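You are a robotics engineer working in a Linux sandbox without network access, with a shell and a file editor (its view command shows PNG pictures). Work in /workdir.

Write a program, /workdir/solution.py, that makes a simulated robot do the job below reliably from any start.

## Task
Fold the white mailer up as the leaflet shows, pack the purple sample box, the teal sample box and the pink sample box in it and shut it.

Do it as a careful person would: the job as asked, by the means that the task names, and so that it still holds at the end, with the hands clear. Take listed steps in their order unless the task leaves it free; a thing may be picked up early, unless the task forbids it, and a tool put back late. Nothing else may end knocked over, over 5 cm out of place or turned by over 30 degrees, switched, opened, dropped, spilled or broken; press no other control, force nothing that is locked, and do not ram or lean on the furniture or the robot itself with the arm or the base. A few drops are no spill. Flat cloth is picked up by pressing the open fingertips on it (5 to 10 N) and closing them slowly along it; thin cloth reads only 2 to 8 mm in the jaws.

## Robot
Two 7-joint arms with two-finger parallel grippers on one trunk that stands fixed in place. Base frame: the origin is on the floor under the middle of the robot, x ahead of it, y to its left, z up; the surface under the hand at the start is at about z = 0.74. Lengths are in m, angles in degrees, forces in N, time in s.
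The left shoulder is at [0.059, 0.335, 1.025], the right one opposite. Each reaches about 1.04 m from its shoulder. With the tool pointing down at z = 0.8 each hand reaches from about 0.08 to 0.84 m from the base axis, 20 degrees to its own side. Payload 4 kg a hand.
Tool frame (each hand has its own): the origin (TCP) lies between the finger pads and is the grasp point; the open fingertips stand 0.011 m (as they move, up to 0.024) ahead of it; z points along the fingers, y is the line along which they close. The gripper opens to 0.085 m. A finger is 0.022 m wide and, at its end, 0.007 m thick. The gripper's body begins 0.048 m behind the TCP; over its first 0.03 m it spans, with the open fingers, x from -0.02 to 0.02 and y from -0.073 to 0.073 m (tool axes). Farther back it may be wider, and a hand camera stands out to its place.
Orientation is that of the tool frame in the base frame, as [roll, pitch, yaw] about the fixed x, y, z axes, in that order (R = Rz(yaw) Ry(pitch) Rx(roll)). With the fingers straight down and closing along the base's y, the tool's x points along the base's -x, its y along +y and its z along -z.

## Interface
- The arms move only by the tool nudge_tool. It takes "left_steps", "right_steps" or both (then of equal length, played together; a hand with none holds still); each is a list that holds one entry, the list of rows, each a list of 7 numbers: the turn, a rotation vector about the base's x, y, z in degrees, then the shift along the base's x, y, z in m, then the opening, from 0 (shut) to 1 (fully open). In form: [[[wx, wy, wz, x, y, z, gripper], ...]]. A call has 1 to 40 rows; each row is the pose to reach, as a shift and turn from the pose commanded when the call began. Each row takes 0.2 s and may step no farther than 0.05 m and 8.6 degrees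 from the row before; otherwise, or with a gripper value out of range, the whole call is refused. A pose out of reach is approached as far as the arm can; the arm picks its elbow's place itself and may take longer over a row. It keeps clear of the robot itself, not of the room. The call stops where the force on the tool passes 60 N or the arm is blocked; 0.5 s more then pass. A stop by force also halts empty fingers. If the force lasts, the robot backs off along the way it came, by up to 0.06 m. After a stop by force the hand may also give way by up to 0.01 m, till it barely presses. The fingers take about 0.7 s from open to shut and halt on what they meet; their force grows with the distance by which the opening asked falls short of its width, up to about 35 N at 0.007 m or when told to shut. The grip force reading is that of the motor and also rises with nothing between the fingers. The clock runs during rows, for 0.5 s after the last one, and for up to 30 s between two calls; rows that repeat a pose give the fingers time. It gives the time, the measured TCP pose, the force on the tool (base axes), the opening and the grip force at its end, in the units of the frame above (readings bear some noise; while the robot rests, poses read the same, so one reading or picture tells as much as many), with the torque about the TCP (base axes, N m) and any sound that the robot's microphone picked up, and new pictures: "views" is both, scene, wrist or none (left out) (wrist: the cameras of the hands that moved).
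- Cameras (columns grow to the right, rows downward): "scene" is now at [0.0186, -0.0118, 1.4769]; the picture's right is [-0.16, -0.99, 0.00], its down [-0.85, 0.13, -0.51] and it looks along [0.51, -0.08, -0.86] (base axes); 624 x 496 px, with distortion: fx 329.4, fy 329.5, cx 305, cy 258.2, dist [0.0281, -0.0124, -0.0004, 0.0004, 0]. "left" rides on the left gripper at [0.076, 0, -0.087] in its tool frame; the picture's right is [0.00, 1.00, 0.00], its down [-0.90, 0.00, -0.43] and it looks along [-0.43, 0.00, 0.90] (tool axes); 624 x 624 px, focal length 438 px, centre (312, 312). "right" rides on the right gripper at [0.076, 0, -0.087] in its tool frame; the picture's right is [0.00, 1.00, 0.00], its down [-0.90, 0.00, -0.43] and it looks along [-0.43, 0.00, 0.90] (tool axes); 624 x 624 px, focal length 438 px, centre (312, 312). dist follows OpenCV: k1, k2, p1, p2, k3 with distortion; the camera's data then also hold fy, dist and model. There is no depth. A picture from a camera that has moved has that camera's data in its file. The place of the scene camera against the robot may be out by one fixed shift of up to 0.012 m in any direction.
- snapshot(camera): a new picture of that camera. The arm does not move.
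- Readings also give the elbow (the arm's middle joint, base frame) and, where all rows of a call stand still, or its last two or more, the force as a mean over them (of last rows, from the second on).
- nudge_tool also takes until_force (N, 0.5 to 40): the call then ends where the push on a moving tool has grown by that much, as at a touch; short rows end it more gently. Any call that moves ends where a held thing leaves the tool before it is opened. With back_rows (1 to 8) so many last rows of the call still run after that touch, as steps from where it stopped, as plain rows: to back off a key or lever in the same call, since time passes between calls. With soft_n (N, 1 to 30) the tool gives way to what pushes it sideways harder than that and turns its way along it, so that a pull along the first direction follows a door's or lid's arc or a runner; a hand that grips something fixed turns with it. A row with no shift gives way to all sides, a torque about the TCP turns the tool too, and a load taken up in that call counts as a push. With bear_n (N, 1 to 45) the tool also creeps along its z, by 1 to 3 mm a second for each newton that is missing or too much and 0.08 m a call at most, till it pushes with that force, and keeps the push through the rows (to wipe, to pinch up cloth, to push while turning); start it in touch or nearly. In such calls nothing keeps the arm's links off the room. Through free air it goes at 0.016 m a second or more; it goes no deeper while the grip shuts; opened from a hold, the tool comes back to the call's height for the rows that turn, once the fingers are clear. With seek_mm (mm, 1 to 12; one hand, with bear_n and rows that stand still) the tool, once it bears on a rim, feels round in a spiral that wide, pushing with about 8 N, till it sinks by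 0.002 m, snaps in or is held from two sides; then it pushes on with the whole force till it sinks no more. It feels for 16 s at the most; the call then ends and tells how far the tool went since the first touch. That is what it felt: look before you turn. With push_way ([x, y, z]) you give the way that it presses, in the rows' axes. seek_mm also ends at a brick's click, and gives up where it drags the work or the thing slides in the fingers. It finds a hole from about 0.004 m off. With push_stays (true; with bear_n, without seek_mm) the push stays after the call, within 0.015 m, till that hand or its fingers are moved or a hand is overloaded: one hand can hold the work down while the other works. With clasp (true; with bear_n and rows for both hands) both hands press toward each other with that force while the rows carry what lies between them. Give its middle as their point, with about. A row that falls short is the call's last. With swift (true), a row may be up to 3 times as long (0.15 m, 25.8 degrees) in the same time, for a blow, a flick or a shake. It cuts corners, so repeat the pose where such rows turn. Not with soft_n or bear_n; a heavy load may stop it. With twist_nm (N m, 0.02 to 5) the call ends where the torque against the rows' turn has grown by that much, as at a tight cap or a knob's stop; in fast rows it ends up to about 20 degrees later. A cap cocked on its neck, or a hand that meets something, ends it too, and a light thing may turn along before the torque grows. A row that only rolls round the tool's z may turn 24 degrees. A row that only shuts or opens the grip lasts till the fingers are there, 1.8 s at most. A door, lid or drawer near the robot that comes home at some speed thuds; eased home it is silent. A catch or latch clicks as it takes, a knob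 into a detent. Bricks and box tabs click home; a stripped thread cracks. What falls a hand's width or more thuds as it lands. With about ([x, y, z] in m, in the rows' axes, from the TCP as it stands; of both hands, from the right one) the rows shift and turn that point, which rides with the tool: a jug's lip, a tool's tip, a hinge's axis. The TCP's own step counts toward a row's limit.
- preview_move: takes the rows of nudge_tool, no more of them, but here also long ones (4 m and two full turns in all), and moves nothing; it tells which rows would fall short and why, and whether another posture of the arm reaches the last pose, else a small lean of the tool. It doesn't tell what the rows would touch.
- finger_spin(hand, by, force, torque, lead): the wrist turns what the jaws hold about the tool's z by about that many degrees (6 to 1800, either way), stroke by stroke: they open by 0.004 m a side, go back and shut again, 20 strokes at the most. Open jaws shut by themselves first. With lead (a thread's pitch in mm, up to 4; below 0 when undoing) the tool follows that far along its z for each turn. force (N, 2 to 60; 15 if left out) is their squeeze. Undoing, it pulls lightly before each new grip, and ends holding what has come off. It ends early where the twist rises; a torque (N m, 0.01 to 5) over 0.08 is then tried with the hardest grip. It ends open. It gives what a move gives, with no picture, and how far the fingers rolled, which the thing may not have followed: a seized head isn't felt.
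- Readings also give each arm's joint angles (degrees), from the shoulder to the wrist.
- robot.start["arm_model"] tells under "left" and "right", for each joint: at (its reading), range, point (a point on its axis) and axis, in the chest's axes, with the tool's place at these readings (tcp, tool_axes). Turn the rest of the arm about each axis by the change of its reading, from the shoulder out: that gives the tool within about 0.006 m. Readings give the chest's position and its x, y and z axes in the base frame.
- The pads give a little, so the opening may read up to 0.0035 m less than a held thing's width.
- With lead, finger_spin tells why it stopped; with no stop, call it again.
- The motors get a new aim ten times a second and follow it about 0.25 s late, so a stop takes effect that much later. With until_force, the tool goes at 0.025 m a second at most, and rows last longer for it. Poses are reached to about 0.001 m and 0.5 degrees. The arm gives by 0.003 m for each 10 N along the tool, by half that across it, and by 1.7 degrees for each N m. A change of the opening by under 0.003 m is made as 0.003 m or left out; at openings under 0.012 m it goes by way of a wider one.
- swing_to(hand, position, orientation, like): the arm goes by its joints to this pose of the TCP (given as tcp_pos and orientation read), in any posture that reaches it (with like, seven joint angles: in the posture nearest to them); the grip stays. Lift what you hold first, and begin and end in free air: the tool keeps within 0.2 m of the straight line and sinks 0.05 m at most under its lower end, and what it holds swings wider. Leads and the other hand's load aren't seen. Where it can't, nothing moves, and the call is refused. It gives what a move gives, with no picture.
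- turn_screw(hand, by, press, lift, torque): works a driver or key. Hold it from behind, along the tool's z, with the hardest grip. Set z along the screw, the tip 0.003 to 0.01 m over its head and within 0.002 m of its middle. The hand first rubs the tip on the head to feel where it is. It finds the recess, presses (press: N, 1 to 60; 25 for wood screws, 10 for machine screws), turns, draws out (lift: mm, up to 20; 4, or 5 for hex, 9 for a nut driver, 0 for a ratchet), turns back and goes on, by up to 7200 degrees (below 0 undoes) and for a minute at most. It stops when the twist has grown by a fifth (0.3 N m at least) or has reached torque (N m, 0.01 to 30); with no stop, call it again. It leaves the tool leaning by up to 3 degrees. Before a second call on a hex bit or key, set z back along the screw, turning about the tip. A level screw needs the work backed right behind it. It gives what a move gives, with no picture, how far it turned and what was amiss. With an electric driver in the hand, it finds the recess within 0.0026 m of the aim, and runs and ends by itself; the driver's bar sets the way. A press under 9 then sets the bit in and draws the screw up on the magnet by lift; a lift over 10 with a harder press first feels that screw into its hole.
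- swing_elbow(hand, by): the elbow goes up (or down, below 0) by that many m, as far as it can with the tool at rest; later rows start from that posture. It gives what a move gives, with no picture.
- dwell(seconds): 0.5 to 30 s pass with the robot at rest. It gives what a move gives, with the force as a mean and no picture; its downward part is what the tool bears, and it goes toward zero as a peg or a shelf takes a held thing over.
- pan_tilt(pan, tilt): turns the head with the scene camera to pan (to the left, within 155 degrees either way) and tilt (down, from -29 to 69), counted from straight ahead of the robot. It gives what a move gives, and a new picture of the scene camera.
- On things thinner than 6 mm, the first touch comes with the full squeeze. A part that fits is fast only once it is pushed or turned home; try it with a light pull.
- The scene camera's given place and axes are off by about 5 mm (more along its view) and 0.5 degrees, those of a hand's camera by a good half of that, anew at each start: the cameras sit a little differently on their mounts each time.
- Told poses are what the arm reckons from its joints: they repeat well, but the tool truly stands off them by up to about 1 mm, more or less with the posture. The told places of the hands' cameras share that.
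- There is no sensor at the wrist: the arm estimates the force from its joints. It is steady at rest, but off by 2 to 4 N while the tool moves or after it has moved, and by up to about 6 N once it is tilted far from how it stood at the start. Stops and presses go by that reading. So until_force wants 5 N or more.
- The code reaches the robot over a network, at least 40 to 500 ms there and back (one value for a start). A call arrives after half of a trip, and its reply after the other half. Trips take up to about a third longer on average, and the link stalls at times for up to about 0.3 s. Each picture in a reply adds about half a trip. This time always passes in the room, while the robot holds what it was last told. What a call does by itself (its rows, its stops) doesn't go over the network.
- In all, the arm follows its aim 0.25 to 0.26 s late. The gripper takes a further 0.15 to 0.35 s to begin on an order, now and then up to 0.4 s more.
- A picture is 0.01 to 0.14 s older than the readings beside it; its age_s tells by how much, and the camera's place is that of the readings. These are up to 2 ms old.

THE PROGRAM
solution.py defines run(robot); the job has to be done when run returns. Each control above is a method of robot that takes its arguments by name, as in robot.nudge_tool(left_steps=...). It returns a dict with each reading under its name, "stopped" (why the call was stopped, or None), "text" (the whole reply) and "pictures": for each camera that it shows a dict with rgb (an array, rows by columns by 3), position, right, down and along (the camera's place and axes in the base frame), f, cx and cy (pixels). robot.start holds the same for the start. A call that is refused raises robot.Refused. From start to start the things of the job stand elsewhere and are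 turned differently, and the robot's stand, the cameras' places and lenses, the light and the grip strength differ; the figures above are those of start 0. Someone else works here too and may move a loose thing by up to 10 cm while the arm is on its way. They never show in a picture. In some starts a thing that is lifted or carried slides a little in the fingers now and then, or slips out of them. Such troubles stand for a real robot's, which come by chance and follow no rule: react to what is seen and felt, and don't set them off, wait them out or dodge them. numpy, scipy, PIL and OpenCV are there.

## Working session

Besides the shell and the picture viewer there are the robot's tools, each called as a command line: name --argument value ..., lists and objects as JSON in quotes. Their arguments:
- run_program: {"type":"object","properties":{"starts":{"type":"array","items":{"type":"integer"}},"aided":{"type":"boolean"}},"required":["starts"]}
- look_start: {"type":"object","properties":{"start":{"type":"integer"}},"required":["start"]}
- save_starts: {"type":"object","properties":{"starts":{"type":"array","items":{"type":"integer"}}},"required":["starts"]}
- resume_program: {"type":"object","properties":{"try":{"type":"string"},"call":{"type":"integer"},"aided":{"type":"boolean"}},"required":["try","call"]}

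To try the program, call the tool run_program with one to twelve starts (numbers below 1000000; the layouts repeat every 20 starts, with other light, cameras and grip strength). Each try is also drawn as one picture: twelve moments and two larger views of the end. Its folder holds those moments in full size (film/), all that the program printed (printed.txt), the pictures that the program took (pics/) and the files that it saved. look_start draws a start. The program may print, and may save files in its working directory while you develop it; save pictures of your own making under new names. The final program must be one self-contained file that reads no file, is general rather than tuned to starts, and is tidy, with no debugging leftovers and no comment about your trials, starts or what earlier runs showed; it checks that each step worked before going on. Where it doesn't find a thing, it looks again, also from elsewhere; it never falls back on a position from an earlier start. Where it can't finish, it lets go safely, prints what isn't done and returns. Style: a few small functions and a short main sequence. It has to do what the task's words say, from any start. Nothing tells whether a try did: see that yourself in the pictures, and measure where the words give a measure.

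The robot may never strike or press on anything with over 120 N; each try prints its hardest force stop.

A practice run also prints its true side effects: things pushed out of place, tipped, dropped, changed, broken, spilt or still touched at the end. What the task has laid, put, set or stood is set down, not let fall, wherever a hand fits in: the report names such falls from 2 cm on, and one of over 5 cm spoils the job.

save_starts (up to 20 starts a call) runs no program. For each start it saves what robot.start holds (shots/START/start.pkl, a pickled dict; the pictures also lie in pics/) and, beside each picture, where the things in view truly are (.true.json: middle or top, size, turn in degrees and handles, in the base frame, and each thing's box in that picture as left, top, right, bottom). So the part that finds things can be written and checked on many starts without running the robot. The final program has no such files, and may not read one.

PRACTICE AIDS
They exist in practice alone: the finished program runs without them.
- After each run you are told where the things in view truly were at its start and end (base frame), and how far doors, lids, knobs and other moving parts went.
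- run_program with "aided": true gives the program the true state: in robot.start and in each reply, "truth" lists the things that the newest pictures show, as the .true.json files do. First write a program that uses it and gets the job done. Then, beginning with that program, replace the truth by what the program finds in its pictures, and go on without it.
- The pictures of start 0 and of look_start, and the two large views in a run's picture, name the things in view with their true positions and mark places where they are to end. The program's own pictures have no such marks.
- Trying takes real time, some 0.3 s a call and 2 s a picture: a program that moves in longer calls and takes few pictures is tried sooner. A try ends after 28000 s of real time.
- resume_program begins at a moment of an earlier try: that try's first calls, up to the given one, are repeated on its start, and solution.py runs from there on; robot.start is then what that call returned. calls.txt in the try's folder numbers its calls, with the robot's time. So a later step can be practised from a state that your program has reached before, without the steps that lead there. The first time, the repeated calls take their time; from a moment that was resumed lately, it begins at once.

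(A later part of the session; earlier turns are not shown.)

```bash
cd /workdir; cat dev/c_steps.py dev/d_close.py
```

```text
# ---------------------------------------------------------------- moves that the steps share

def park(g, role, hand=tool(90), gap=0):
    """Take a hand up and out to its side, and turn it for its next step without winding up the wrist."""
    tip, turn, _ = g.at(role)
    home = vec(role * 230, -10, 180)
    rise = [[*tip[:2], max(tip[2] + 20, 100)]] if tip[2] < 150 else []
    unwind = [(home, tool(90))] if turn[:, 0] @ hand[:, 0] < 0 else []
    g.go(role, rise + [home] + unwind + [(home, hand, gap)])


def ready(g, hand, holder):
    for role in sorted((WORK, HOLD), key=lambda role: -g.at(role)[0][2]):
        park(g, role, hand if role == WORK else holder)


def pin(g, x, y, hand, gap, depth):
    """Press the card down on the table with the holding hand."""
    down = vec(x, y, CARD + resting(hand, gap))
    g.go(HOLD, [(down + 110 * Z, hand, gap), down + 7 * Z])
    g.go(HOLD, [down - depth * Z], step=6)
    truth(g,'pinned')


def until(g, done, step, **expected):
    """Repeat a step till a look at the mailer shows that it has worked."""
    for _ in range(4):
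        if done():
            return
        try:
            step(g)
        except Failed as why:
            print(f'{step.__name__} was cut short: {why}')
        look(g, {g.real(panel.replace('_', ' ')): bend for panel, bend in expected.items()}); mark(g,step.__name__+str(g.side))
    if not done():
        raise Failed(f'{step.__name__} did not work')


# ---------------------------------------------------------------- folding

def pry(g, panel, edge, hand):
    """Take a flat panel up to 60 degrees with the side of the shut fingers.

    A hard push on its edge lifts it by friction and cracks the crease. It springs back half of the way, and the
    fingers then get under it.
    """
    def beside(bend, off):
        return spot_on(panel, {panel: bend}, *edge) + vec(*PANELS[panel][2], 0) * (11 + off)
    g.go(WORK, [beside(0, 7) + 80 * Z, beside(0, 7) + 8 * Z])
    if g.bend(panel) < 18:
        g.go(WORK, [beside(0, 7), beside(0, -9)], step=5); show(g,'pushed',(1,-1))
        g.go(WORK, [beside(bend, -9) for bend in range(3, 64, 3)]); show(g,'63')
        g.go(WORK, [beside(63, 42), beside(0, 10) + 3 * Z])
    g.go(WORK, [beside(bend, 0) - 17 * Z for bend in range(20, 61, 4)], step=8)


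def raise_front(g):
    hand, holder = tool(90), tool(0, 40, 180)
    ready(g, hand, holder)
    pin(g, -12, 64, holder, 85, 19)
    pry(g, 'front', (30, -119), hand)
    arc = [against('front', {'front': bend}, (np.interp(bend, [65, 90], [30, 42]), np.interp(bend, [110, 150], [-104, -100])), hand)
           for bend in range(65, 146, 8)]
    g.go(WORK, arc)
    g.wait(5); show(g,'over')
    g.go(WORK, arc[:0:-1] + [[42, -100, 90]])


def lift_back(g):
    """Swing the back wall and the lid up by friction on the side edge of the tuck flap."""
    hand, holder = tool(0, 8, 270), tool(285)
    def beside(bend, off):
        return spot_on('tuck', {'back': bend}, 85 + off, 243) + Z * (resting(hand) - np.interp(bend, [0, 8, 70], [2.5, 1, 5]))
    ready(g, hand, holder)
    pin(g, -10, -15, holder, 85, 20)
    g.go(WORK, [beside(0, 7) + 80 * Z, beside(0, 7) + 8 * Z])
    g.go(WORK, [beside(0, 7), beside(0, -12)], step=4); show(g,'pushed',(1,-1))
    g.go(WORK, [beside(bend, -12) for bend in [*np.arange(0.5, 8.1, 0.5), *range(9, 20, 2), *range(20, 91, 3)]]); show(g,'90')
    g.go(WORK, [beside(bend, -12) for bend in range(85, 54, -5)] + [beside(55, 50), [200, 100, 160]])


def hold_side(g):
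    holder = tool(180, 10, 180)
    ready(g, tool(0), holder)
    pin(g, -186, 8, holder, 70, 12)


def push_back(g, end=144, seconds=5):
    """Reach behind the tuck flap and swing the back wall forward with it."""
    def behind(bend):
        hand = blend(bend, [(45, 10, 45, 3), (100, 20, 12, 14)])
        return against('tuck', {'back': bend}, (50, 245), hand), hand
    start = round(g.bend('back')) - 14
    hold_side(g)
    tip, hand = behind(start)
    g.go(WORK, [(tip + vec(130, 0, 40), hand), tip + 80 * X] + [behind(bend) for bend in np.linspace(start, end, 19)])
    g.wait(seconds); show(g,'over'); truth(g)
    g.go(WORK, [behind(bend) for bend in np.linspace(end, 62, 11)] + [behind(62)[0] + 130 * X])


def right_back(g):
    push_back(g, 98, 1)


EARS = {'right back ear': ((127, 69), [(0, 0, 38, 13), (60, 0, 40, 8), (90, 10, 34, -8), (125, 20, 14, -19)]),
        'right front ear': ((123, -69), [(0, 0, 36, -5), (60, 0, 26, 0), (110, 15, 14, 5), (145, 20, 10, 10)])}


def behind_ear(ear, bend):
    spot, keys = EARS[ear]
    hand = blend(bend, keys)
    tip = against(ear, {'front': 86, 'back': 86, ear: bend}, spot, hand)
    return vec(*tip[:2], CARD + 3 + resting(hand)), hand


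def fold_ears(g):
    hold_side(g)
    for ear in EARS:
        if g.bend(ear) < 76:
            tip, hand = behind_ear(ear, -15)
            g.go(WORK, [(tip + vec(70, 0, 90), hand), tip + vec(35, 0, 15), tip])
            g.go(WORK, [behind_ear(ear, bend) for bend in range(-8, 153, 8)])
            g.wait(4); show(g,ear); truth(g)
            g.go(WORK, [behind_ear(ear, bend) for bend in (140, 130, 120)] + [behind_ear(ear, 120)[0] + 70 * Z, [200, 0, 130]])


def hold_floor(g):
    holder = tool(180, 10, 180)
    ready(g, tool(0), holder)
    pin(g, -45, -10, holder, 0, 19)


def raise_side(g):
    hold_floor(g)
    pry(g, 'right inner', (220, -12), tool(0))
    arc = [against('right inner', {'right outer': bend, 'right top': 10, 'right inner': 52}, (203, -12), tool(0))
           for bend in range(2, 95, 4)]
    g.go(WORK, arc)
    g.wait(3)
    g.go(WORK, arc[:7:-2] + [[190, -12, 110]])


def on_inner_wall(outer, top, inner, x):
    return spot_on('right inner', {'right outer': outer, 'right top': top, 'right inner': inner}, x, -12)


def on_ridge(top):
    return on_inner_wall(90, top, min(45, 90 - top), 170) + vec(10 - top / 30, 0, -3 - top / 7)


def reach_ridge(g):
    """Push the side wall upright close to its ridge, and bear lightly on that."""
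    def behind(outer):
        hand = blend(outer, [(45, 0, 20, 0), (90, 0, 0, 0)])
        return on_inner_wall(outer, 6, 34, 170) + 11 * hand[:, 0], hand
    tip, hand = behind(38)
    g.go(WORK, [(tip + vec(35, 0, 30), hand)] + [behind(outer) for outer in (*range(38, 87, 6), 90)])
    g.go(WORK, [on_ridge(top) for top in (10, 20, 28)], step=3); show(g,'ridge')


def square_ends(g):
    """Hold both end walls upright: the open fingers press on the far ears and draw them together."""
    hand = tool(180)
    g.go(HOLD, [[*g.at(HOLD)[0][:2], 110], ([-88, 0, 100], hand, 85), [-88, 0, 75]])
    g.go(HOLD, [[-88, 0, 60]], step=4)
    g.go(HOLD, [([-88, 0, 60 - 0.9 * i], hand, 85 - 6 * i) for i in range(1, 5)]); show(g,'closed',(HOLD,)); truth(g)


def flatten_ridge(g):
    g.go(WORK, [on_ridge(top) for top in range(40, 91, 10)], step=3)
    g.wait(4); show(g,'flat'); truth(g)
    g.go(WORK, [[82, -12, 70], [110, -12, 95], [140, -12, 125]], step=15)


def rolling(roll):
    """One finger rides on the inner wall, while the other one closes in on the outer wall."""
    hand = blend(roll, [(118, 90, 20, -20), (160, 90, 0, -20)])
    across = hand[:, 1] * np.sign(hand[0, 1])
    outer = np.interp(roll, [75, 85, 95, 105, 118], [42, 52, 70, 82, 90])
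    top = np.interp(roll, [75, 145, 180], [45, 82, 68])
    inner = on_inner_wall(outer, top, roll - top, 199) + Z * resting(hand) + X * np.interp(roll, [85, 105], [5, 0])
    gap = min(80, (90 + np.interp(roll, [95, 105, 118, 135], [45, 22, 5, 0]) - inner[0]) / across[0])
    return inner + across * gap / 2, hand, gap


def pinch_wall(g):
    """Pinch the double wall till its tabs have slid along the floor to their slots."""
    tip, hand, _ = rolling(180)
    for _ in range(4):
        g.go(WORK, [(tip, hand, 0)]); show(g,'shut')
        shut = g.opening(WORK)
        g.go(WORK, [(tip, hand, 16)])
        if shut < 11.5:
            break
    g.go(WORK, [(tip, hand, 45)]); truth(g,'open')
    g.go(WORK, [tip + 60 * Z], step=20)


def seat_tabs(g):
    g.go(WORK, [([82, -10, 85], tool(60, 5, 270), 0), [82, -10, 70]])
    g.go(WORK, [[82, -10, 52]], step=4); show(g,'seated')
    g.go(WORK, [[82, -10, 100]])


def roll_side(g):
    g.clicks = 0
    hold_floor(g)
    if g.bend('right outer') < 80:
        reach_ridge(g)
        if g.bend('left outer') < 80:
            square_ends(g)
        flatten_ridge(g)
        tip, hand, gap = rolling(72)
        g.go(WORK, [(tip + vec(10, 0, 40), hand, gap)] + [rolling(roll) for roll in range(72, 181, 3)])
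    else:
        tip, hand, _ = rolling(180)
        g.go(WORK, [(tip + 70 * Z, hand, 55), tip + 12 * Z])
    pinch_wall(g)
    seat_tabs(g)


def nearer_side(g, x, y):
    """The side whose hand has the shorter way to this spot on its own side of the mailer."""
    def way(side):
        return np.linalg.norm(g.pose[:2] + rot(Z, g.pose[2])[:2, :2] @ (side * x, y) - g.arms[HANDS[side]].points[1, :2])
    return min(HANDS, key=way)


def fold_tray(g):
    g.side = -nearer_side(g, 40, -120)
    until(g, lambda: g.bend('front') > 64, raise_front, front=77)
    g.side = near = nearer_side(g, 250, 245)
    until(g, lambda: g.bend('back') > 25, lift_back, back=46)
    until(g, lambda: g.bend('back') > 64, push_back, back=77)
    for g.side in (-near, near):
        until(g, lambda: min(map(g.bend, EARS)) > 76, fold_ears, right_back_ear=86, right_front_ear=86, back=66, front=75)
    until(g, lambda: g.bend('back') > 72, right_back, back=77)
    for g.side in (1, -1):
        until(g, lambda: g.bend('right outer') > 40, raise_side, right_outer=50, right_inner=29)
        g.clicks = 0
        until(g, lambda: g.clicks and g.bend('right outer') > 84, roll_side, right_outer=90, right_top=93, right_inner=86,
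              front=89, back=88, right_front_ear=90, right_back_ear=90)


# ---------------------------------------------------------------- packing

THICK = 17
SAMPLES = {  # size along the tray's x and y, landing place and height, grip ahead of the middle, lean of the hand
    'purple': ((45, 70), (-15, 16, 0.5), 0, 15),
    'teal': ((50, 50), (19, 26, 6), 5, 15),
    'pink': ((60, 40), (11, -24, 1), 8, 0),
}
GRIP = 6


def grips(name, middle, yaw):
    """The ways to take a sample: the fingertips' place and the hand's turn."""
    size, _, ahead, lean = SAMPLES[name]
    for turn in range(0, 360, 90 if size[0] == size[1] else 180):
        camera = yaw + turn + 270
        yield vec(*middle[:2], GRIP) + ahead * rot(Z, camera) @ X, tool(camera, lean, camera)


def awkwardness(g, tip, hand):
    """A grip is better if it is within reach, leaves the wrist unwound and keeps off the lid and the leaflet."""
    place, eased = g.to_base(WORK, tip, hand, 0)
    tilt = np.linalg.norm(rotvec(g.from_base(place, eased, 0)[1] @ hand.T))
    wound = abs(g.arms[g.name(WORK)].inverse(place, eased, 25)[6])
    body = tip + [(100, 0, -113), (100, 0, -150), (-57, 0, -113), (0, 73, -70), (0, -73, -70), (80, 0, -190)] @ hand.T
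    room = np.linalg.norm(np.maximum(abs(body) - (135, 62, 235), 0), axis=1).min()
    return tilt + max(0, wound - 150) + max(0, 45 - room) + 4 * eased[0, 0]


def pack(g, name):
    size, target, ahead, lean = SAMPLES[name]
    g.side = 1
    g.side = 1 if find_sample(g, name)[0][0] > 0 else -1
    ready(g, tool(90), tool(90))
    middle, yaw = find_sample(g, name)
    tip, hand = min(grips(name, middle, yaw), key=lambda grip: awkwardness(g, *grip))
    print(name, middle, round(yaw), [round(awkwardness(g,*q)) for q in grips(name, middle, yaw)])
    g.swing(WORK, [*tip[:2], 180], hand); joints(g)
    for height in (150, 60):
        g.go(WORK, [(tip + height * Z, hand, 85)]); record(g,f'{name}{height}',[g.name(WORK)])
        middle, yaw = find_sample(g, name)
        tip, hand = max(grips(name, middle, yaw), key=lambda grip: grip[1][:, 0] @ hand[:, 0])
    g.go(WORK, [(tip + 60 * Z, hand, min(85, size[0] + 30)), tip + 15 * Z])
    g.go(WORK, [tip], step=8)
    g.go(WORK, [(tip, hand, size[0] - 10)], step=8); show(g,'gripped'); record(g,name+'gripped',[g.name(WORK)])
    g.go(WORK, [tip + 30 * Z, tip + 150 * Z]); show(g,'lifted')
    hand = tool(270, lean, 270)
    tip = vec(target[0] * g.side, target[1] - ahead, CARD + GRIP + target[2])
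    g.swing(WORK, [210, -40, 150], hand); joints(g)
    g.go(WORK, [[tip[0], -40, 120]]); show(g,'carried'); record(g,name+'carried',[g.name(WORK)])
    g.go(WORK, [tip + vec(0, -8, 85), tip + vec(0, -3, 25)])
    g.go(WORK, [tip], step=5); show(g,'down')
    g.go(WORK, [(tip, hand, size[0] + 4)])
    if name == 'purple':
        g.go(WORK, [tip + 22 * Z, (vec(22 * g.side, tip[1], 35), hand, 0), [22 * g.side, tip[1], 15.5]], step=10)
        g.go(WORK, [[-11 * g.side, tip[1], 15.5]], step=4)
        g.go(WORK, [[-3 * g.side, tip[1], 18]])
    g.go(WORK, [g.at(WORK)[0] + vec(0, -6, 60), [0, -30, 150]]); record(g,name+'placed',[g.name(WORK)])
    g.go(WORK, [([100, -30, 200], tool(235))])
    look(g, {}); inside(g); mark(g,name)


# ---------------------------------------------------------------- shutting

def steady(g, hand):
    """Keep the tray from sliding: the holding hand bears on the far ridge, clear of the lid's way."""
    holder = tool(180, 25, 180)
    ready(g, hand, holder)
    g.go(HOLD, [([-110, -20, 110], holder, 40), [-93, -20, 72]])
    g.go(HOLD, [[-93, -20, 47]], step=6); show(g,'steady',(HOLD,))


def behind_wing(bend):
    hand = blend(bend, [(0, 0, 18, 0), (60, 0, 20, -3), (110, 10, 14, -14), (160, 20, 5, -30)])
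    bends = {'back': 89, 'lid': 10 * np.cos(np.radians(bend)), 'right wing': bend}
    return against('right wing', bends, (121, 172), hand), hand


def fold_wing(g):
    tip, hand = behind_wing(-25)
    steady(g, hand)
    g.go(WORK, [tip + vec(70, 0, 50), tip + 35 * X, tip] + [behind_wing(bend) for bend in range(-15, 166, 9)])
    g.wait(4)
    g.go(WORK, [behind_wing(bend) for bend in range(160, 109, -10)] + [behind_wing(110)[0] - 25 * Y, [110, -50, 150]])


def on_flap(lid, tuck, spot):
    """The fingertips bear on the tuck flap: on its edge while it points up, else with a corner on its face."""
    bends = {'back': 90, 'lid': lid, 'tuck': tuck}
    if lid + tuck < 90:
        return spot_on('tuck', bends, 0, 288) + 3 * Y
    return spot_on('tuck', bends, 0, spot) - 11 * Y


def crease_flap(g):
    """Bow the upright lid forward by the flap's edge, and press along the lid till the flap buckles over."""
    steady(g, tool(90))
    top = on_flap(g.bend('back') + g.bend('lid') - 90, g.bend('tuck'), 274)
    g.go(WORK, [[200, 40, 270], top + 35 * Z, top + 6 * Z])
    g.go(WORK, [top - 4 * Z], step=3); show(g,'edge')
    path = [(4, 2, 4), (8, 5, 4), (9, 15, 4), (10, 25, 4), (11, 40, 2), (12, 60, 2), (12, 76, 2), (12, 88, 2), (10, 106, 2)]
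    g.go(WORK, [on_flap(lid, tuck, 274) - depth * Z for lid, tuck, depth in path if tuck > g.bend('tuck')], step=4)
    g.wait(4)
    g.go(WORK, [on_flap(10, tuck, 274) for tuck in (95, 80)] + [[0, -20, 245]], step=10)


def on_lid(lid):
    return against('lid', {'back': 90, 'lid': lid}, (0, np.interp(lid, [20, 80], [212, 208])), tool(90))


def crease_lid(g):
    steady(g, tool(90))
    arc = [on_lid(lid) for lid in np.linspace(g.bend('lid') - 12, 86, 20)]
    g.go(WORK, [[200, 40, 250], [*arc[0][:2], 245]] + arc)
    g.wait(4); show(g,'lid down')
    g.go(WORK, [on_lid(lid) for lid in range(80, 44, -5)] + [on_lid(45) + 35 * Z])


def tuck_in(g):
    """Push the flap back under the lid till its edge is past the front wall, and draw it down behind that."""
    steady(g, tool(90))
    first = on_flap(g.bend('lid'), g.bend('tuck'), 268)
    path = [(60, 72), (60, 85), (58, 98), (55, 106), (54, 114), (59, 114), (65, 113), (70, 108)]
    g.go(WORK, [first + vec(120, 0, 65), first + 45 * Z, first + 5 * Z])
    g.go(WORK, [first] + [on_flap(*bends, 268) for bends in path], step=5); show(g,'in')
    g.go(WORK, [g.at(WORK)[0] + vec(0, -15, 3), [0, -80, 160]], step=10)


def press_lid(g):
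    ready(g, tool(90), tool(90))
    g.go(WORK, [[0, -20, 170], on_lid(60) + 10 * Z])
    g.go(WORK, [on_lid(lid) for lid in range(60, 91, 5)] + [on_lid(90) - 4 * Z], step=5)
    g.wait(4); show(g,'pressed')
    g.go(WORK, [on_lid(90) + 60 * Z])


def shut(g):
    for g.side in (-1, 1):
        until(g, lambda: g.bend('right wing') > 89, fold_wing, right_wing=97)
    g.side = nearer_side(g, 0, 0)
    until(g, lambda: g.bend('tuck') > 50, crease_flap, tuck=61, lid=4)
    until(g, lambda: g.bend('lid') > 42, crease_lid, lid=50)
    until(g, lambda: g.bend('tuck') > 85, tuck_in, lid=72, tuck=101)
    until(g, lambda: g.bend('lid') > 87, press_lid, lid=91, tuck=89)
```

```bash
cd /workdir; cat dev/x_dev.py dev/e.py dev/mk dev/res dev/py; cat dev/chk.py dev/dry.py
```

```text
# ---- development aids
import pickle,base64
np.set_printoptions(precision=1,suppress=True,linewidth=200)
TN={'front wall':'front','back wall':'back','tuck flap':'tuck'}
def tname(n):
    n=n[13:]; return TN.get(n,n.replace(' wall top',' top').replace(' wall','').replace('lid wing','wing'))
def abbr(n): return ''.join(w[0] for w in n.split()).upper() if ' ' in n else n
THINGS={}; VERBOSE=False
def parse(T):
    B={tname(n):t['now'] for n,t in T.items() if n.startswith('white mailer ') and 'now' in t}
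    m=T.get('white mailer'); new=None
    if m:
        for n,t in T.items():
            if n.endswith(' ear') and n.split()[-2] not in B:
                a=np.array(t['axis']); a=a*np.sign(a[2]) if abs(a[2])>.3 else None
                if a is not None: B[n.split()[-2]]=np.degrees(np.arctan2(a[2],a@rot(Z,m['yaw'])[:,1]*(1 if 'back' in n else -1)))
        new=vec(m['centre'][0]*1000,m['centre'][1]*1000,m['yaw'])
    P=[(np.array(T['white mailer '+n]['pivot'][:2])*1000,q) for n,q in (('left outer wall',(-88.3,0)),('right outer wall',(88.3,0)),('front wall',(0,-56.5)),('back wall',(0,56.4))) if 'white mailer '+n in T]
    ax=[np.degrees(np.arctan2(*(np.array(T['white mailer '+n]['axis'][:2])[::-1])))+d for n,d in (('left outer wall',-90),('right outer wall',90),('front wall',180),('back wall',0)) if 'white mailer '+n in T]
    if m:
        P+=[(new[:2].copy(),(0,0))]
        if ax: new[2]+=np.clip(np.mean([(a-new[2]+180)%360-180 for a in ax]),-.5,.5)*0.6
    elif ax: new=vec(0,0,np.mean([(a+270)%360-360+90 for a in ax])-0)
    if new is not None: new[:2]=np.mean([p-rot(Z,new[2])[:2,:2]@q for p,q in P],0)
    return new,B
def tell(g,tag,new,B,T):
    old=g.__dict__.setdefault('told',{}); m=T.get('white mailer',{})
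    print('  T',tag,new,f"t{m.get('tilt')}" if m.get('tilt') else '',' '.join(f"{abbr(n)}={v:.0f}" for n,v in sorted(B.items()) if abs(v-old.get(n,0))>1.5)); old.update({n:v for n,v in B.items() if abs(v-old.get(n,0))>1.5})
def truth(g,tag=''):
    if not VERBOSE: return
    T={t['name']:t for t in g.robot.snapshot(camera='scene').get('truth') or []}
    if T: tell(g,tag,*parse(T),T)
def record(g,tag,cams,extra=None):
    T={}; P={}
    for c in cams:
        r=g.robot.snapshot(camera=c); P[c]=dict(r['pictures'][c]); P[c]['rgb']=cv2.imencode('.png',np.ascontiguousarray(P[c]['rgb']))[1]
        T.update({t['name']:t for t in r.get('truth') or []})
    THINGS.update(T)
    pickle.dump(dict(tag=tag,pictures=P,truth=T,pose=g.pose,bends=dict(g.bends),side=g.side,extra=extra,hands={h:g.reading(h) for h in HANDS.values()}),open(f'rec_{g.robot.n:04d}.pkl','wb'))
    return T
def look(g,expected,camera=235):
    for role in sorted((WORK, HOLD), key=lambda role: -role): 
        if role==HOLD or g.at(role)[0][2]<190: park(g,role)
    g.go(WORK,[[*g.at(WORK)[0][:2],270],([25,0,300],tool(camera),85)])
    T=record(g,'look',['scene',g.name(WORK)],expected); new,B=parse(T); tell(g,f"look {g.reply['clock']:.0f}s",new,B,T)
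    g.bends.update(expected); g.bends.update(B)
    if new is not None: g.pose=new
def find_sample(g, name):
    t=THINGS[name+' sample box']
    turn, origin = g.frame()
    long = turn.T @ rot(Z, t['yaw'])[:,0]
    size = SAMPLES[name][0]
    return turn.T @ (np.array(t['centre'])*1000 - origin), np.degrees(np.arctan2(long[1], long[0])) + (90 if size[1] > size[0] else 0)
def inside(g):
    o=''
    for n in SAMPLES:
        t=THINGS.get(n+' sample box')
        if t:
            q=rot(Z,-g.pose[2])@(np.array(t['centre'])*1000-vec(*g.pose[:2],740))
            if abs(q[0])<100 and abs(q[1])<70: o+=f" {n} {q} {round((t['yaw']-g.pose[2]+90)%180-90)} t{t['tilt']}"
    print('  IN',o)
def show(g,tag='',roles=(WORK,)):
    print(f"   [{g.reply['clock']:.0f}] {tag}",*[f"{g.name(r)[0].upper()} e{g.tip(r)-g.at(r)[0]} F{g.force(r)} g{g.opening(r):.0f}" for r in roles])
def joints(g): print('   q',np.round(g.reply[g.name(WORK)+'_joint angles']).astype(int))
class Loud:
    def __init__(s,r): s.r=r; s.start=r.start; s.Refused=r.Refused; s.n=0
    def __getattr__(s,k):
        def f(**a):
            r=getattr(s.r,k)(**a); s.n+=1
            extra=[l for l in r['text'].split('\n') if l.strip() and not l.startswith(('clock','left_','right_','chest','head','left joints','right joints','left joint','right joint')) and 'swing' not in l[:12]]
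            if extra and k not in('snapshot','preview_move'): print(f'   ! {s.n} {k}',' | '.join(extra).replace('; the commanded pose is now the measured one','')[:230])
            return r
        return f
def rig(robot):
    resumed='arm_model' not in robot.start or robot.start['clock']>0
    if 'arm_model' not in robot.start: robot.start['arm_model']=ARM_MODEL
    g=Rig(Loud(robot))
    if resumed and STATE:
        d=pickle.loads(base64.b64decode(STATE)); g.robot.n=d.pop('n'); THINGS.update(d.pop('things',{})); g.__dict__.update(d)
    return g
def mark(g,tag):
    d={k:v for k,v in g.__dict__.items() if k not in('robot','reply','arms')}; d['n']=g.robot.n; d['things']={k:v for k,v in THINGS.items() if 'sample' in k}
    open('states.txt','a').write(f"{tag} {g.robot.n} {base64.b64encode(pickle.dumps(d)).decode()}\n")
    print(f'## {tag} {g.robot.n}')
ARM_MODEL={'left': {'at': [-6.16, 29.62, -39.26, 81.16, 18.81, 75.91, 145.96], 'range': [[-175.0, 175.0], [-126.0, 126.0], [-175.0, 175.0], [2.0, 145.0], [-175.0, 175.0], [-117.0, 117.0], [-175.0, 175.0]], 'point': [[0.06, 0.33, -0.1284], [0.0594, 0.3353, 0.0], [0.1621, 0.3528, 0.1829], [0.2625, 0.3587, 0.3678], [0.4271, 0.2404, 0.3188], [0.5122, 0.1828, 0.2929], [0.5119, 0.1828, 0.1255]], 'axis': [[0.0, 0.0, -1.0], [-0.1073, 0.9942, 0.0], [0.4914, 0.053, 0.8693], [0.464, 0.8288, -0.3128], [0.8038, -0.5423, -0.2445], [0.5593, 0.829, -0.0001], [-0.001, 0.0006, -1.0]], 'slides': [False, False, False, False, False, False, False], 'tcp': [0.5118, 0.1828, -0.0166], 'tool_axes': [[-1.0, -0.0006, 0.001], [-0.0006, 1.0, 0.0006], [-0.001, 0.0006, -1.0]]}, 'right': {'at': [-14.08, 31.9, -50.1, 84.35, 24.77, 75.3, 141.96], 'range': [[-175.0, 175.0], [-126.0, 126.0], [-175.0, 175.0], [2.0, 145.0], [-175.0, 175.0], [-117.0, 117.0],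 [-175.0, 175.0]], 'point': [[0.06, -0.33, -0.1284], [0.0587, -0.3352, 0.0], [0.165, -0.3684, 0.1786], [0.2698, -0.3905, 0.3598], [0.4256, -0.2613, 0.3095], [0.5061, -0.198, 0.2826], [0.506, -0.1978, 0.1151]], 'axis': [[0.0, 0.0, 1.0], [0.2432, 0.97, 0.0], [-0.5126, 0.1285, -0.8489], [-0.4757, 0.7806, 0.4054], [-0.7618, -0.596, 0.2538], [-0.6162, 0.7876, 0.0003], [0.0001, -0.0002, 1.0]], 'slides': [False, False, False, False, False, False, False], 'tcp': [0.506, -0.1978, -0.0269], 'tool_axes': [[-1.0, 0.0, 0.0001], [0.0, 1.0, 0.0002], [-0.0001, 0.0002, -1.0]]}}
def survey(g):
    g.pose=vec(400,0,-90)
    for role in (WORK,HOLD):
        tip,hand,gap=g.at(role); g.go(role,[[*tip[:2],max(tip[2],290)]])
    for role in (WORK,HOLD): g.swing(role,[role*300,-10,300],tool(90))
    T=record(g,'first',['scene']); g.pose=parse(T)[0]
    for g.side in (1,-1):
        look(g,{},55); g.go(WORK,[([25,0,300],tool(145))]); look(g,{}); park(g,WORK)
def run(robot):
    g=rig(robot)
    try:
        survey(g); mark(g,'survey')
        fold_tray(g)
        for name in SAMPLES: pack(g,name)
        shut(g); print('DONE')
    except (Failed,robot.Refused) as why: print('NOT DONE',why)
    ready(g,tool(90),tool(90))
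    print('\n'*3+'.'*3000)
#!/bin/sh
cd /workdir; cat dev/a_model.py dev/b_rig.py dev/c_steps.py dev/d_close.py dev/x_dev.py dev/state.py "$@" > solution.py; python3 -c "import solution"
#!/bin/sh
# dev/res RUNNUMBER TAG : embed the state saved at that mark
cd /workdir; grep "^$2 " runs/$1_*/states.txt | tail -1 | awk '{print "STATE=\"" $3 "\""}' > dev/state.py; grep "^$2 " runs/$1_*/states.txt | tail -1 | cut -d' ' -f1,2
#!/bin/sh
cd /workdir; (echo "import sys; sys.path.insert(0,'/workdir/dev')"; cat) > /tmp/_c.py; python3 /tmp/_c.py
import sys; sys.path.insert(0,'/workdir'); sys.path.insert(0,'/workdir/dev')
from solution import *
from layouts import layouts
def body(gap=0):
    P=[]
    def box(x0,x1,y0,y1,u0,u1,tag,st=5):
        n=lambda a,b:np.linspace(a,b,max(2,int(abs(b-a)/st)+1))
        G=np.stack(np.meshgrid(n(x0,x1),n(y0,y1),-n(u0,u1)),-1).reshape(-1,3); P.append((tag,G))
    P.append(('finger',finger_points(gap)))
    sh=tip_ahead(gap)-tip_ahead(0)
    K=[]
    for u in np.arange(47,106+sh,4):
        w=np.interp(u,[47,90+sh*0.3],[31+gap/2,62+gap*0.13])
        for s in (1,-1):
            for y in np.linspace(max(gap/2*(1-(u-47)/25),0),w,8):
                for x in (-1,1): K.append((x*(19.5 if y<w-14 else 14),s*y,-u))
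    P.append(('knuckle',np.array(K)))
    C=[(r*np.cos(a),r*np.sin(a),-u-sh) for u,r in [(u,np.interp(u,[100,130,160,170],[25,38,38,46])) for u in range(100,340,8)] for a in np.arange(0,6.28,.3)]
    P.append(('body',np.array(C)))
    box(-57,-32,-15,15,113+sh,150+sh,'block'); box(65,100,-22,22,113+sh,150+sh,'camera'); box(35,82,-45,45,165+sh,200+sh,'module',8)
    return P
def card_clear(tip,hand,gap,bends,skip=()):
    out={}
    for tag,G in body(gap):
        W=G@hand.T+tip
        out[(tag,'table')]=W[:,2].min()
        for n in PANELS:
            T,t=placed(n,bends); L=(W-t)@T
            a=-within(PANELS[n][3],L); b=np.abs(L[:,2]-1.5)-1.5
            d=np.where((a>0)&(b>0),np.hypot(a,b),np.maximum(a,b)).min()
            if (tag,n) not in skip: out[(tag,n)]=d
    return out
def report(name,states,lim=10,skip=()):
    W={}
    for i,(tip,hand,gap,b) in enumerate(states):
        for k,d in card_clear(np.array(tip,float),hand,gap,b,skip).items():
            if d<W.get(k,(1e9,))[0]: W[k]=(d,i)
    print(name,len(states),'; '.join(f"{a}-{b} {d:.0f}@{i}" for (a,b),(d,i) in sorted(W.items(),key=lambda x:x[1]) if d<lim))
def hands_clear(a,b):
    from scipy.spatial import cKDTree
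    A=np.vstack([G@a[1].T+a[0] for _,G in body(a[2])]); B=np.vstack([G@b[1].T+b[0] for _,G in body(b[2])])
    return cKDTree(A).query(B)[0].min()
POSES={s:vec(T['white mailer']['centre'][0]*1000,T['white mailer']['centre'][1]*1000,T['white mailer']['yaw']) for s,T in layouts().items()}
def wrist_margin(pose,side,role,tip,hand):
    turn=rot(Z,pose[2])*[side,1,1]; w=vec(*pose[:2],740)+turn@(tip-hand[:,2]*333)
    d=np.linalg.norm(w-vec(60,-335*side*role,1025)); return min(d-244,735-d)
def reach_report(name,variants,role=1,both=True):
    o=[]
    for s,p in POSES.items():
        m=[max(min(wrist_margin(p,side,role,np.array(q[0],float),q[1]) for q in v) for v in variants) for side in (1,-1)]
        m=min(m) if both else max(m)
        if m<25: o.append(f"{s}:{m:.0f}")
    print(name,'reach',' '.join(o))
def margins(S,role=1):
    return [round(min(wrist_margin(p,side,role,np.array(q[0],float),q[1]) for p in POSES.values() for side in (1,-1))) for q in S]
def sched(b,keys):
    K=np.array(keys,float); cam,lx,ly=[np.interp(b,K[:,0],K[:,i]) for i in (1,2,3)]
    return tool(cam,np.hypot(lx,ly),np.degrees(np.arctan2(ly,lx)))
from chk import *
import solution as S
class Fake:
    class Refused(Exception): pass
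    start={'arm_model':ARM_MODEL,'chest position':[0,0,1.0248],'clock':0}
    for h,y in(('left',.18),('right',-.19)): start.update({h+'_tcp_pos':[.5,y,1],h+'_orientation':[180,0,180],h+'_finger_gap':.085})
class Dry(Rig):
    def go(s,role,points,step=40,**o):
        n=s.name(role); arm=s.arms[n]; orig=arm.eased
        def spy(tip,hand):
            e=orig(tip,hand); s.log.append((np.linalg.norm(rotvec(e@hand.T)),np.linalg.norm(tip-333*hand[:,2]-arm.points[1]),tip[2]-740,n)); return e
        arm.eased=spy; rows=s.rows(role,points,step); del arm.eased
        *s.aim[n],s.gap[n]=rows[-1]
    def swing(s,role,tip,hand,swivel=25): s.aim[s.name(role)]=s.to_base(role,vec(*tip),hand,s.gap[s.name(role)])
    def wait(s,t): pass
S.truth=S.show=S.mark=S.joints=lambda *a,**k:None
def dry(steps,shift=lambda s:0,only=None):
    print('   ',' '.join(f'{n[:9]:>9}' for n,_,_ in steps))
    for s,p in POSES.items():
        if only and s not in only: continue
        g=Dry(Fake()); g.pose=p+np.r_[shift(s)*rot(Z,p[2])[:2,1],0]; o=[]
        for role in(1,-1): g.swing(role,[230*role,-10,180],tool(90))
        for n,side,f in steps:
            g.side=side; g.log=[]; f(g); L=[l for l in g.log if l[2]<140 or n[:4] in('wing','flap','lid')]
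            t=max(L); o.append(f"{t[0]:.0f}{'n' if t[1]<400 else 'f'}{t[3][0]}" if t[0]>2.5 else '.')
        if set(o)!={'.'}: print(f'{s:3d}',' '.join(f'{x:>9}' for x in o),p,shift(s))
```

```bash
cd /workdir; sed -i "/'.'\*3000/d" dev/e.py; for s in 0 2; do echo ==== $s; grep -v '^\.\.\.' runs/052_start$s/printed.txt | cut -c1-220 | head -90; done
```

```text
==== 0
  T look 25s [ 348.2   -3.4 -114.2]  
  T look 34s [ 348.2   -3.4 -114.2]  
  T look 47s [ 348.2   -3.4 -114.2]  
  T look 55s [ 348.2   -3.4 -114.2]  
## survey 26
   [77] pushed R e[ 1.2 -6.8 -0.4] F[ 1.9 -9.7  0.9] g0 L e[ 0.1  3.4 18. ] F[-1.6 -2.  38.9] g86
   [82] 63 R e[-0.1 -2.1  0. ] F[ 0.2 -2.6 -0.4] g0
   [96] over R e[-0.  -2.6  2.5] F[ 0.8 -4.2  3.1] g0
  T look 112s [ 350.4   -5.  -113.7]  front=81
## raise_front1 43
   [137] pushed R e[7.8 1.5 1.4] F[12.8  2.5  4.4] g0 L e[ 0.7  1.7 19.3] F[-4.8 -6.5 44.4] g86
   ! 52 nudge_tool right hand out of reach, approached as far as the arm can: row 6 (row 6: the arm would meet the other arm; short by 0.004 m and 0.0 degrees)
   [147] 90 R e[0. 0. 0.] F[12.9  3.5 -0.9] g0
   ! 55 nudge_tool stopped in row 3 (left hand): the held thing left the tool
  T look 168s [ 357.    -3.6 -109.2]  back=31
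## lift_back1 59
   [198] over R e[-6.5 -0.5  2.5] F[1.  3.5 0.2] g0
   ! 69 nudge_tool stopped in row 3 (left hand): the held thing left the tool
  T look 219s [ 356.8   -3.6 -109.2]  back=76
## push_back1 73
   [250] right back ear L e[-0.2  0.2 -0.5] F[ 0.8 -0.5  1. ] g0
   [265] right front ear L e[0.2 0.8 0.1] F[0.2 0.8 0. ] g0
   ! 88 nudge_tool stopped in row 3 (right hand): the held thing left the tool
  T look 283s [ 357.4   -3.4 -109.7]  back=58 front=76 LBE=85 LFE=85
## fold_ears-1 92
   [314] right back ear R e[ 0.2 -0.1  0.2] F[0.2 1.8 0.3] g0
   [331] right front ear R e[ 0.2 -0.   0.3] F[-0.3  1.6 -0.9] g0
   ! 107 nudge_tool stopped in row 3 (left hand): the held thing left the tool
   ! 109 nudge_tool right hand out of reach, approached as far as the arm can: row 20 (row 20: joint 6, 7 at its end (1 is at the shoulder); short by 0.006 m and 4.0 degrees)
  T look 349s [ 358.    -2.7 -109.2] t1 RBE=83 RFE=85 RW=60
## fold_ears1 111
   [374] over R e[0.4 0.2 0.2] F[-1.2  3.3  0.1] g0
   ! 121 nudge_tool stopped in row 3 (left hand): the held thing left the tool
   ! 123 nudge_tool right hand out of reach, approached as far as the arm can: row 20 (row 20: joint 6, 7 at its end (1 is at the shoulder); short by 0.007 m and 4.0 degrees)
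  T look 394s [ 358.    -2.7 -109.2] t1 back=77
## right_back1 125
   [414] pushed R e[ 7.9 -1.2  0. ] F[12.1  3.3  0.9] g0 L e[ 0.5  0.5 17.6] F[-2.4 -7.  44.2] g0
   [419] 63 R e[ 0.8 -0.7 -0.1] F[1.2 2.7 1.1] g0
   ! 141 nudge_tool right hand out of reach, approached as far as the arm can: row 20 (row 20: joint 6, 7 at its end (1 is at the shoulder); short by 0.007 m and 5.0 degrees)
  T look 451s [ 358.9   -3.  -109.9]  back=70 RI=28
## raise_side1 143
   [474] ridge R e[-0.9  0.4  3.5] F[0.4 1.3 8.9] g0
   ! 153 nudge_tool stopped in row 4 (left hand): the held thing left the tool
   [488] closed L e[0.  1.4 3.5] F[-0.8  1.   8.3] g61
   [495] flat R e[ 4.4  0.9 16.7] F[12.9  0.9 36.6] g0
   [511] shut R e[ 0.2 -0.8  4.6] F[-2.9  1.5  5.7] g9
   [519] seated R e[-0.8  0.  12.8] F[ 1.8  2.8 23.2] g0
   ! 168 nudge_tool stopped in row 3 (left hand): the held thing left the tool
   ! 170 nudge_tool right hand out of reach, approached as far as the arm can: row 20 (row 20: joint 6, 7 at its end (1 is at the shoulder); short by 0.006 m and 4.0 degrees)
  T look 534s [ 358.9   -4.  -109.9]  back=76 front=81 LFE=83 RI=60 RT=43 RW=48
## roll_side1 172
   ! 179 nudge_tool stops so far: 1, the hardest at 60 N | stopped in row 3 (left hand): the force on the tool passed its limit at 60 N (the readings are from after the stop)
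roll_side was cut short: stopped in row 3 (left hand): the force on the tool passed its limit at 60 N (the readings are from after the stop); the commanded pose is now the measured one
   ! 180 nudge_tool stops so far: 1, the hardest at 60 N
   ! 181 nudge_tool stops so far: 1, the hardest at 60 N
   ! 182 nudge_tool right hand out of reach, approached as far as the arm can: row 20 (row 20: joint 6, 7 at its end (1 is at the shoulder); short by 0.007 m and 4.0 degrees) | stops so far: 1, the hardest at 60 N
  T look 569s [364.1 -90.  -92. ] t72 front=75 LBE=69 LFE=68 LO=6 RFE=70 RI=-6 RO=18 RT=60
## roll_side1 184
   ! 185 nudge_tool right hand out of reach, approached as far as the arm can: row 6 (row 6: joint 6, 7 at its end (1 is at the shoulder); short by 0.037 m and 0.0 degrees) | stops so far: 1, the hardest at 60 N
   ! 186 nudge_tool stops so far: 1, the hardest at 60 N
   ! 187 nudge_tool stops so far: 1, the hardest at 60 N
   ! 188 nudge_tool stops so far: 1, the hardest at 60 N
   ! 189 nudge_tool stops so far: 2, the hardest at 86 N | stopped in row 8 (left hand): the force on the tool passed its limit at 86 N (the readings are from after the stop)
roll_side was cut short: stopped in row 8 (left hand): the force on the tool passed its limit at 86 N (the readings are from after the stop); the commanded pose is now the measured one
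   ! 190 nudge_tool stops so far: 2, the hardest at 86 N
   ! 191 nudge_tool stops so far: 2, the hardest at 86 N
   ! 192 nudge_tool right hand out of reach, approached as far as the arm can: row 17 (row 17: joint 6, 7 at its end (1 is at the shoulder); short by 0.009 m and 7.0 degrees) | stops so far: 2, the hardest at 86 N
  T look 598s [371.4 -93.5 -92.2] t76 front=82
## roll_side1 194
   ! 195 nudge_tool right hand out of reach, approached as far as the arm can: row 3 (row 3: joint 6, 7 at its end (1 is at the shoulder); short by 0.019 m and 0.0 degrees) | stops so far: 2, the hardest at 86 N
   ! 196 nudge_tool stops so far: 2, the hardest at 86 N
   ! 197 nudge_tool stops so far: 2, the hardest at 86 N
   ! 198 nudge_tool stops so far: 2, the hardest at 86 N
   ! 199 nudge_tool stops so far: 3, the hardest at 86 N | stopped in row 8 (left hand): the force on the tool passed its limit at 69 N (the readings are from after the stop)
roll_side was cut short: stopped in row 8 (left hand): the force on the tool passed its limit at 69 N (the readings are from after the stop); the commanded pose is now the measured one
   ! 200 nudge_tool stops so far: 3, the hardest at 86 N
   ! 201 nudge_tool stops so far: 3, the hardest at 86 N
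   ! 202 nudge_tool right hand out of reach, approached as far as the arm can: row 17 (row 17: joint 6, 7 at its end (1 is at the shoulder); short by 0.011 m and 8.0 degrees) | stops so far: 3, the hardest at 86 N
  T look 624s [ 376.4 -119.2  -91.9] t72 RBE=77 RO=17
## roll_side1 204
NOT DONE roll_side did not work
   ! 205 nudge_tool right hand out of reach, approached as far as the arm can: row 3 (row 3: joint 6, 7 at its end (1 is at the shoulder); short by 0.034 m and 0.0 degrees) | stops so far: 3, the hardest at 86 N
   ! 206 nudge_tool stops so far: 3, the hardest at 86 N



==== 2
  T look 27s [562.6   8.2 -73.8]  
  T look 37s [562.6   8.2 -73.8]  
  T look 51s [562.6   8.2 -73.8]  
  T look 62s [562.6   8.2 -73.8]  
## survey 26
   [86] pushed L e[ 1.  -6.1  0.4] F[ 0.4 -8.8  2.7] g0 R e[-0.3  3.4 18.1] F[-1.1 -2.4 24. ] g86
   [91] 63 L e[0.3 0.7 1.1] F[-0.8 -0.3 -0.4] g0
   [105] over L e[0.3 0.7 0.6] F[-1.  -0.9  0.8] g0
  T look 123s [565.4  10.  -74.2]  
## raise_front-1 43
   [147] pushed L e[ 0.5 -6.1  0.3] F[  0.6 -11.3   2.3] g0 R e[-0.3  3.8 18. ] F[ 0.9 -3.2 22.7] g86
   [153] 63 L e[0.5 0.2 0.3] F[-0.6  0.8  0.3] g0
   [167] over L e[0.1 0.6 0.3] F[-1.1 -0.5  0. ] g0
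  T look 184s [568.8  10.6 -75. ]  
## raise_front-1 60
   [207] pushed L e[ 0.8 -5.8 -0.1] F[  1.6 -11.7   3.1] g0 R e[-0.1  4.1 18.1] F[-0.1 -4.1 23.5] g86
   [213] 63 L e[-0.5  0.6  0.6] F[-0.1  0.2 -0.9] g0
   [228] over L e[-0.2  0.5  0.5] F[-0.6 -0.9  1.5] g0
  T look 245s [572.8  11.8 -75.7]  
## raise_front-1 77
   [268] pushed L e[ 0.2 -6.1  0.3] F[ 0.7 -9.2  1.4] g0 R e[ 0.5  4.1 18.3] F[-0.7 -3.3 20.9] g86
   [274] 63 L e[-0.   0.6  0.9] F[-0.8 -1.4 -1.1] g0
   [288] over L e[-0.6  0.4  0.8] F[ 0.2 -0.7 -0.8] g0
  T look 306s [576.   12.6 -76.1]  
## raise_front-1 94
NOT DONE raise_front did not work
```

```bash
cd /workdir; for s in 4 18; do echo ==== $s; grep -v '^\.\.\.' runs/052_start$s/printed.txt | cut -c1-220 | head -110; done
```

```text
==== 4
  T look 26s [350.  -37.4 -65.8]  
  T look 35s [350.  -37.4 -65.8]  
  T look 48s [350.  -37.4 -65.8]  
  T look 56s [350.  -37.4 -65.8]  
## survey 26
   [79] pushed L e[ 1.  -8.   0.2] F[ -0.  -10.7  -0.1] g0 R e[ 0.7  1.6 18.3] F[-4.4 -4.5 37.9] g86
   [84] 63 L e[ 0.4 -3.2  1.7] F[ 1.9 -5.4  2.8] g0
   [97] over L e[-0.2 -3.3  3.7] F[ 1.2 -8.8  7.2] g0
  T look 114s [351.6 -36.2 -66.3]  front=80
## raise_front-1 43
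   [140] pushed L e[8.3 0.6 1.6] F[12.2 -1.3  5. ] g0 R e[ 0.7  1.1 19.5] F[-5.6 -5.4 46.5] g86
   [151] 90 L e[ 8.   0.9 -2. ] F[12.6  0.7 -0.8] g0
  T look 173s [353.  -36.4 -67.3]  back=32
## lift_back-1 59
   [204] over L e[ 0.1 -0.  -0. ] F[-1.8  1.7 -0.2] g0
   ! 69 nudge_tool stopped in row 3 (right hand): the held thing left the tool
  T look 225s [353.  -36.4 -67.3]  back=77
## push_back-1 73
   [256] right back ear R e[-0.  -0.9  0.2] F[ 2.  -0.4 -0.6] g0
   [271] right front ear R e[ 0.2 -0.3 -0.2] F[ 0.9  0.7 -0.3] g0
   ! 88 nudge_tool stopped in row 2 (left hand): the held thing left the tool
  T look 290s [353.  -36.7 -67.3]  back=61 front=76 RBE=84 RFE=85
## fold_ears1 92
   [321] right back ear L e[ 0.5 -0.3  0.7] F[ 0.  -1.1 -0.2] g0
   [336] right front ear L e[ 0.3 -0.5  0.3] F[ 0.7 -1.7 -2.2] g0
   ! 107 nudge_tool stopped in row 3 (right hand): the held thing left the tool
   ! 109 nudge_tool left hand out of reach, approached as far as the arm can: row 21 (row 21: joint 6, 7 at its end (1 is at the shoulder); short by 0.012 m and 8.0 degrees)
  T look 355s [354.8 -37.1 -67.7]  back=64 LBE=82 LFE=86 LW=61
## fold_ears-1 111
   [380] over L e[ 0.6 -0.5  0.5] F[-0.3  1.5 -1.8] g0
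   ! 121 nudge_tool stopped in row 3 (right hand): the held thing left the tool
   ! 123 nudge_tool left hand out of reach, approached as far as the arm can: row 21 (row 21: joint 6, 7 at its end (1 is at the shoulder); short by 0.013 m and 9.0 degrees)
  T look 400s [354.8 -37.1 -67.7]  back=78
## right_back-1 125
   [421] pushed R e[ 7.8 -0.2  0.6] F[14.1 -0.8 -0.3] g0 L e[ 0.5  0.1 17.8] F[-8.4  0.3 43.9] g0
   [426] 63 R e[ 1.7 -0.   2.6] F[ 4.7 -1.3  3.8] g0
  T look 457s [354.7 -37.4 -67.7]  RI=28
## raise_side1 143
   [480] ridge R e[-0.4  0.6  3.4] F[ 0.7 -1.2  8. ] g0
   [491] closed L e[1.1 0.3 4.2] F[-1.8  0.9  8.2] g59
   [498] flat R e[ 2.1  1.  14.4] F[ 4.8 -7.5 33.2] g0
   ! 157 nudge_tool stopped in row 40 (left hand): the held thing left the tool
   [518] shut R e[1.  1.8 0.8] F[0.5 0.1 3.9] g10
   [527] seated R e[-7.3  0.3 17.7] F[-9.6 -9.  45.2] g0
   ! 165 nudge_tool stopped in row 2 (right hand): the held thing left the tool
  T look 543s [359.1 -39.3 -69.3]  front=80 LBE=79 LW=22 RI=71 RT=27
## roll_side1 171
   [567] shut R e[18.6  1.1  9.1] F[26.  -2.1 28.4] g34
   [569] shut R e[18.5  1.3  8.6] F[25.2 -1.2 26.8] g34
   [571] shut R e[1.  3.  4.2] F[1.7 3.7 8.6] g4
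   [580] seated R e[-0.5  0.1  0.2] F[ 0.  -0.4  0.5] g0
  T look 594s [359.1 -38.8 -69.3]  back=76 RI=11
## roll_side1 193
   [617] shut R e[-0.2  0.8  2.7] F[0.6 0.7 6.4] g3
   [625] seated R e[ 0.5 -0.3  0.5] F[ 0.3 -0.1  0.5] g0
  T look 640s [359.1 -39.3 -69.3]  
## roll_side1 211
   [662] shut R e[-0.6  1.3  3.1] F[1.1 1.3 7.6] g3
   [672] seated R e[-0.1  1.3 -0.1] F[-0.1 -0.6 -0.3] g0
  T look 686s [359.1 -39.8 -69.3]  
## roll_side1 229
NOT DONE roll_side did not work



==== 18
  T look 23s [311.6  56.  -94. ]  
  T look 30s [311.6  56.  -94. ]  
  T look 42s [311.6  56.  -94. ]  
  T look 50s [311.6  56.  -94. ]  
## survey 26
   ! 32 nudge_tool right hand out of reach, approached as far as the arm can: row 2 (row 2: the arm would meet the robot's body; short by 0.004 m and 0.0 degrees)
   [69] pushed R e[0. 0. 0.] F[-0.6 -1.1  2.2] g0 L e[ 1.1 -0.6 18.5] F[-3.6  1.  46.4] g86
   [74] 63 R e[0.4 0.3 0.9] F[-0.5 -1.2  0. ] g0
   [88] over R e[0.1 1.3 1.6] F[-0.4 -0.7  2.3] g0
  T look 104s [311.6  57.  -94. ]  
## raise_front1 43
   [125] pushed R e[-0.2 -8.9  2. ] F[  1.2 -16.    2.6] g0 L e[ 0.4 -0.3 18.4] F[-4.9  1.5 47.2] g86
   [130] 63 R e[0.  0.9 1.5] F[-0.5  0.1  0.4] g0
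   [143] over R e[ 0.7 -3.2  6.4] F[  1.6 -11.4  12.7] g0
  T look 159s [312.  57. -94.]  front=79
## raise_front1 60
   [183] pushed R e[8.5 1.8 2.1] F[ 9.8 -0.6  2.8] g0 L e[ 0.8  0.9 19.5] F[-6.3 -2.8 50.7] g86
   ! 70 nudge_tool right hand out of reach, approached as far as the arm can: row 6 (row 6: the arm would meet the other arm; short by 0.004 m and 0.0 degrees)
   [193] 90 R e[0. 0. 0.] F[11.5  2.7  1.9] g0
   ! 73 nudge_tool stopped in row 3 (left hand): the held thing left the tool
  T look 214s [316.4  59.7 -90.3]  back=30
## lift_back1 77
   [242] over R e[-8.1 -1.6  1.2] F[1.  1.6 2.8] g0
   ! 87 nudge_tool stopped in row 2 (left hand): the held thing left the tool
  T look 262s [315.4  59.7 -90.3]  back=76
## push_back1 91
   [291] right back ear L e[ 0.1 -0.4  1. ] F[ 1.8 -0.3 -0.1] g0
NOT DONE row 1 steps farther than a row can; nothing moved
   ! 102 nudge_tool stopped in row 2 (right hand): the held thing left the tool
```

```bash
cd /workdir; ls runs/052_start0 runs/052_start0/film runs/052_start0/pics | head -90; cat runs/052_start18/calls.txt | sed -n '28,36p;96,104p' | cut -c1-250
```

```text
runs/052_start0:
calls.txt
film
film.png
pics
printed.txt
rec_0005.pkl
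rec_0009.pkl
rec_0014.pkl
rec_0020.pkl
rec_0025.pkl
rec_0043.pkl
rec_0059.pkl
rec_0073.pkl
rec_0092.pkl
rec_0111.pkl
rec_0125.pkl
rec_0143.pkl
rec_0172.pkl
rec_0184.pkl
rec_0194.pkl
rec_0204.pkl
solution.py
states.txt

runs/052_start0/film:
00_0s.png
01_34s.png
02_63s.png
03_102s.png
04_145s.png
05_207s.png
06_245s.png
07_337s.png
08_446s.png
09_535s.png
10_569s.png
11_628s.png

runs/052_start0/pics:
000_left.json
000_left.png
000_right.json
000_right.png
000_scene.json
000_scene.png
007_scene.json
007_scene.png
011_scene.json
011_scene.png
012_right.json
012_right.png
017_scene.json
017_scene.png
018_right.json
018_right.png
024_scene.json
024_scene.png
025_left.json
025_left.png
030_scene.json
030_scene.png
031_left.json
031_left.png
056_scene.json
056_scene.png
057_right.json
057_right.png
078_scene.json
078_scene.png
079_right.json
079_right.png
096_scene.json
096_scene.png
097_right.json
097_right.png
119_scene.json
119_scene.png
120_left.json
120_left.png
141_scene.json
141_scene.png
142_right.json
142_right.png
157_scene.json
157_scene.png
158_right.json
158_right.png
177_scene.json
177_scene.png
28 61.7 s nudge_tool
29 64.1 s nudge_tool
30 65.7 s nudge_tool
31 68.2 s nudge_tool
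32 69.2 s nudge_tool
33 74.0 s nudge_tool
34 76.1 s nudge_tool
35 79.2 s nudge_tool
36 82.0 s nudge_tool
96 278.9 s nudge_tool
97 281.4 s nudge_tool
98 286.4 s nudge_tool
99 290.9 s dwell
100 293.5 s nudge_tool
101 296.8 s nudge_tool
102 298.0 s nudge_tool
103 303.6 s nudge_tool
```

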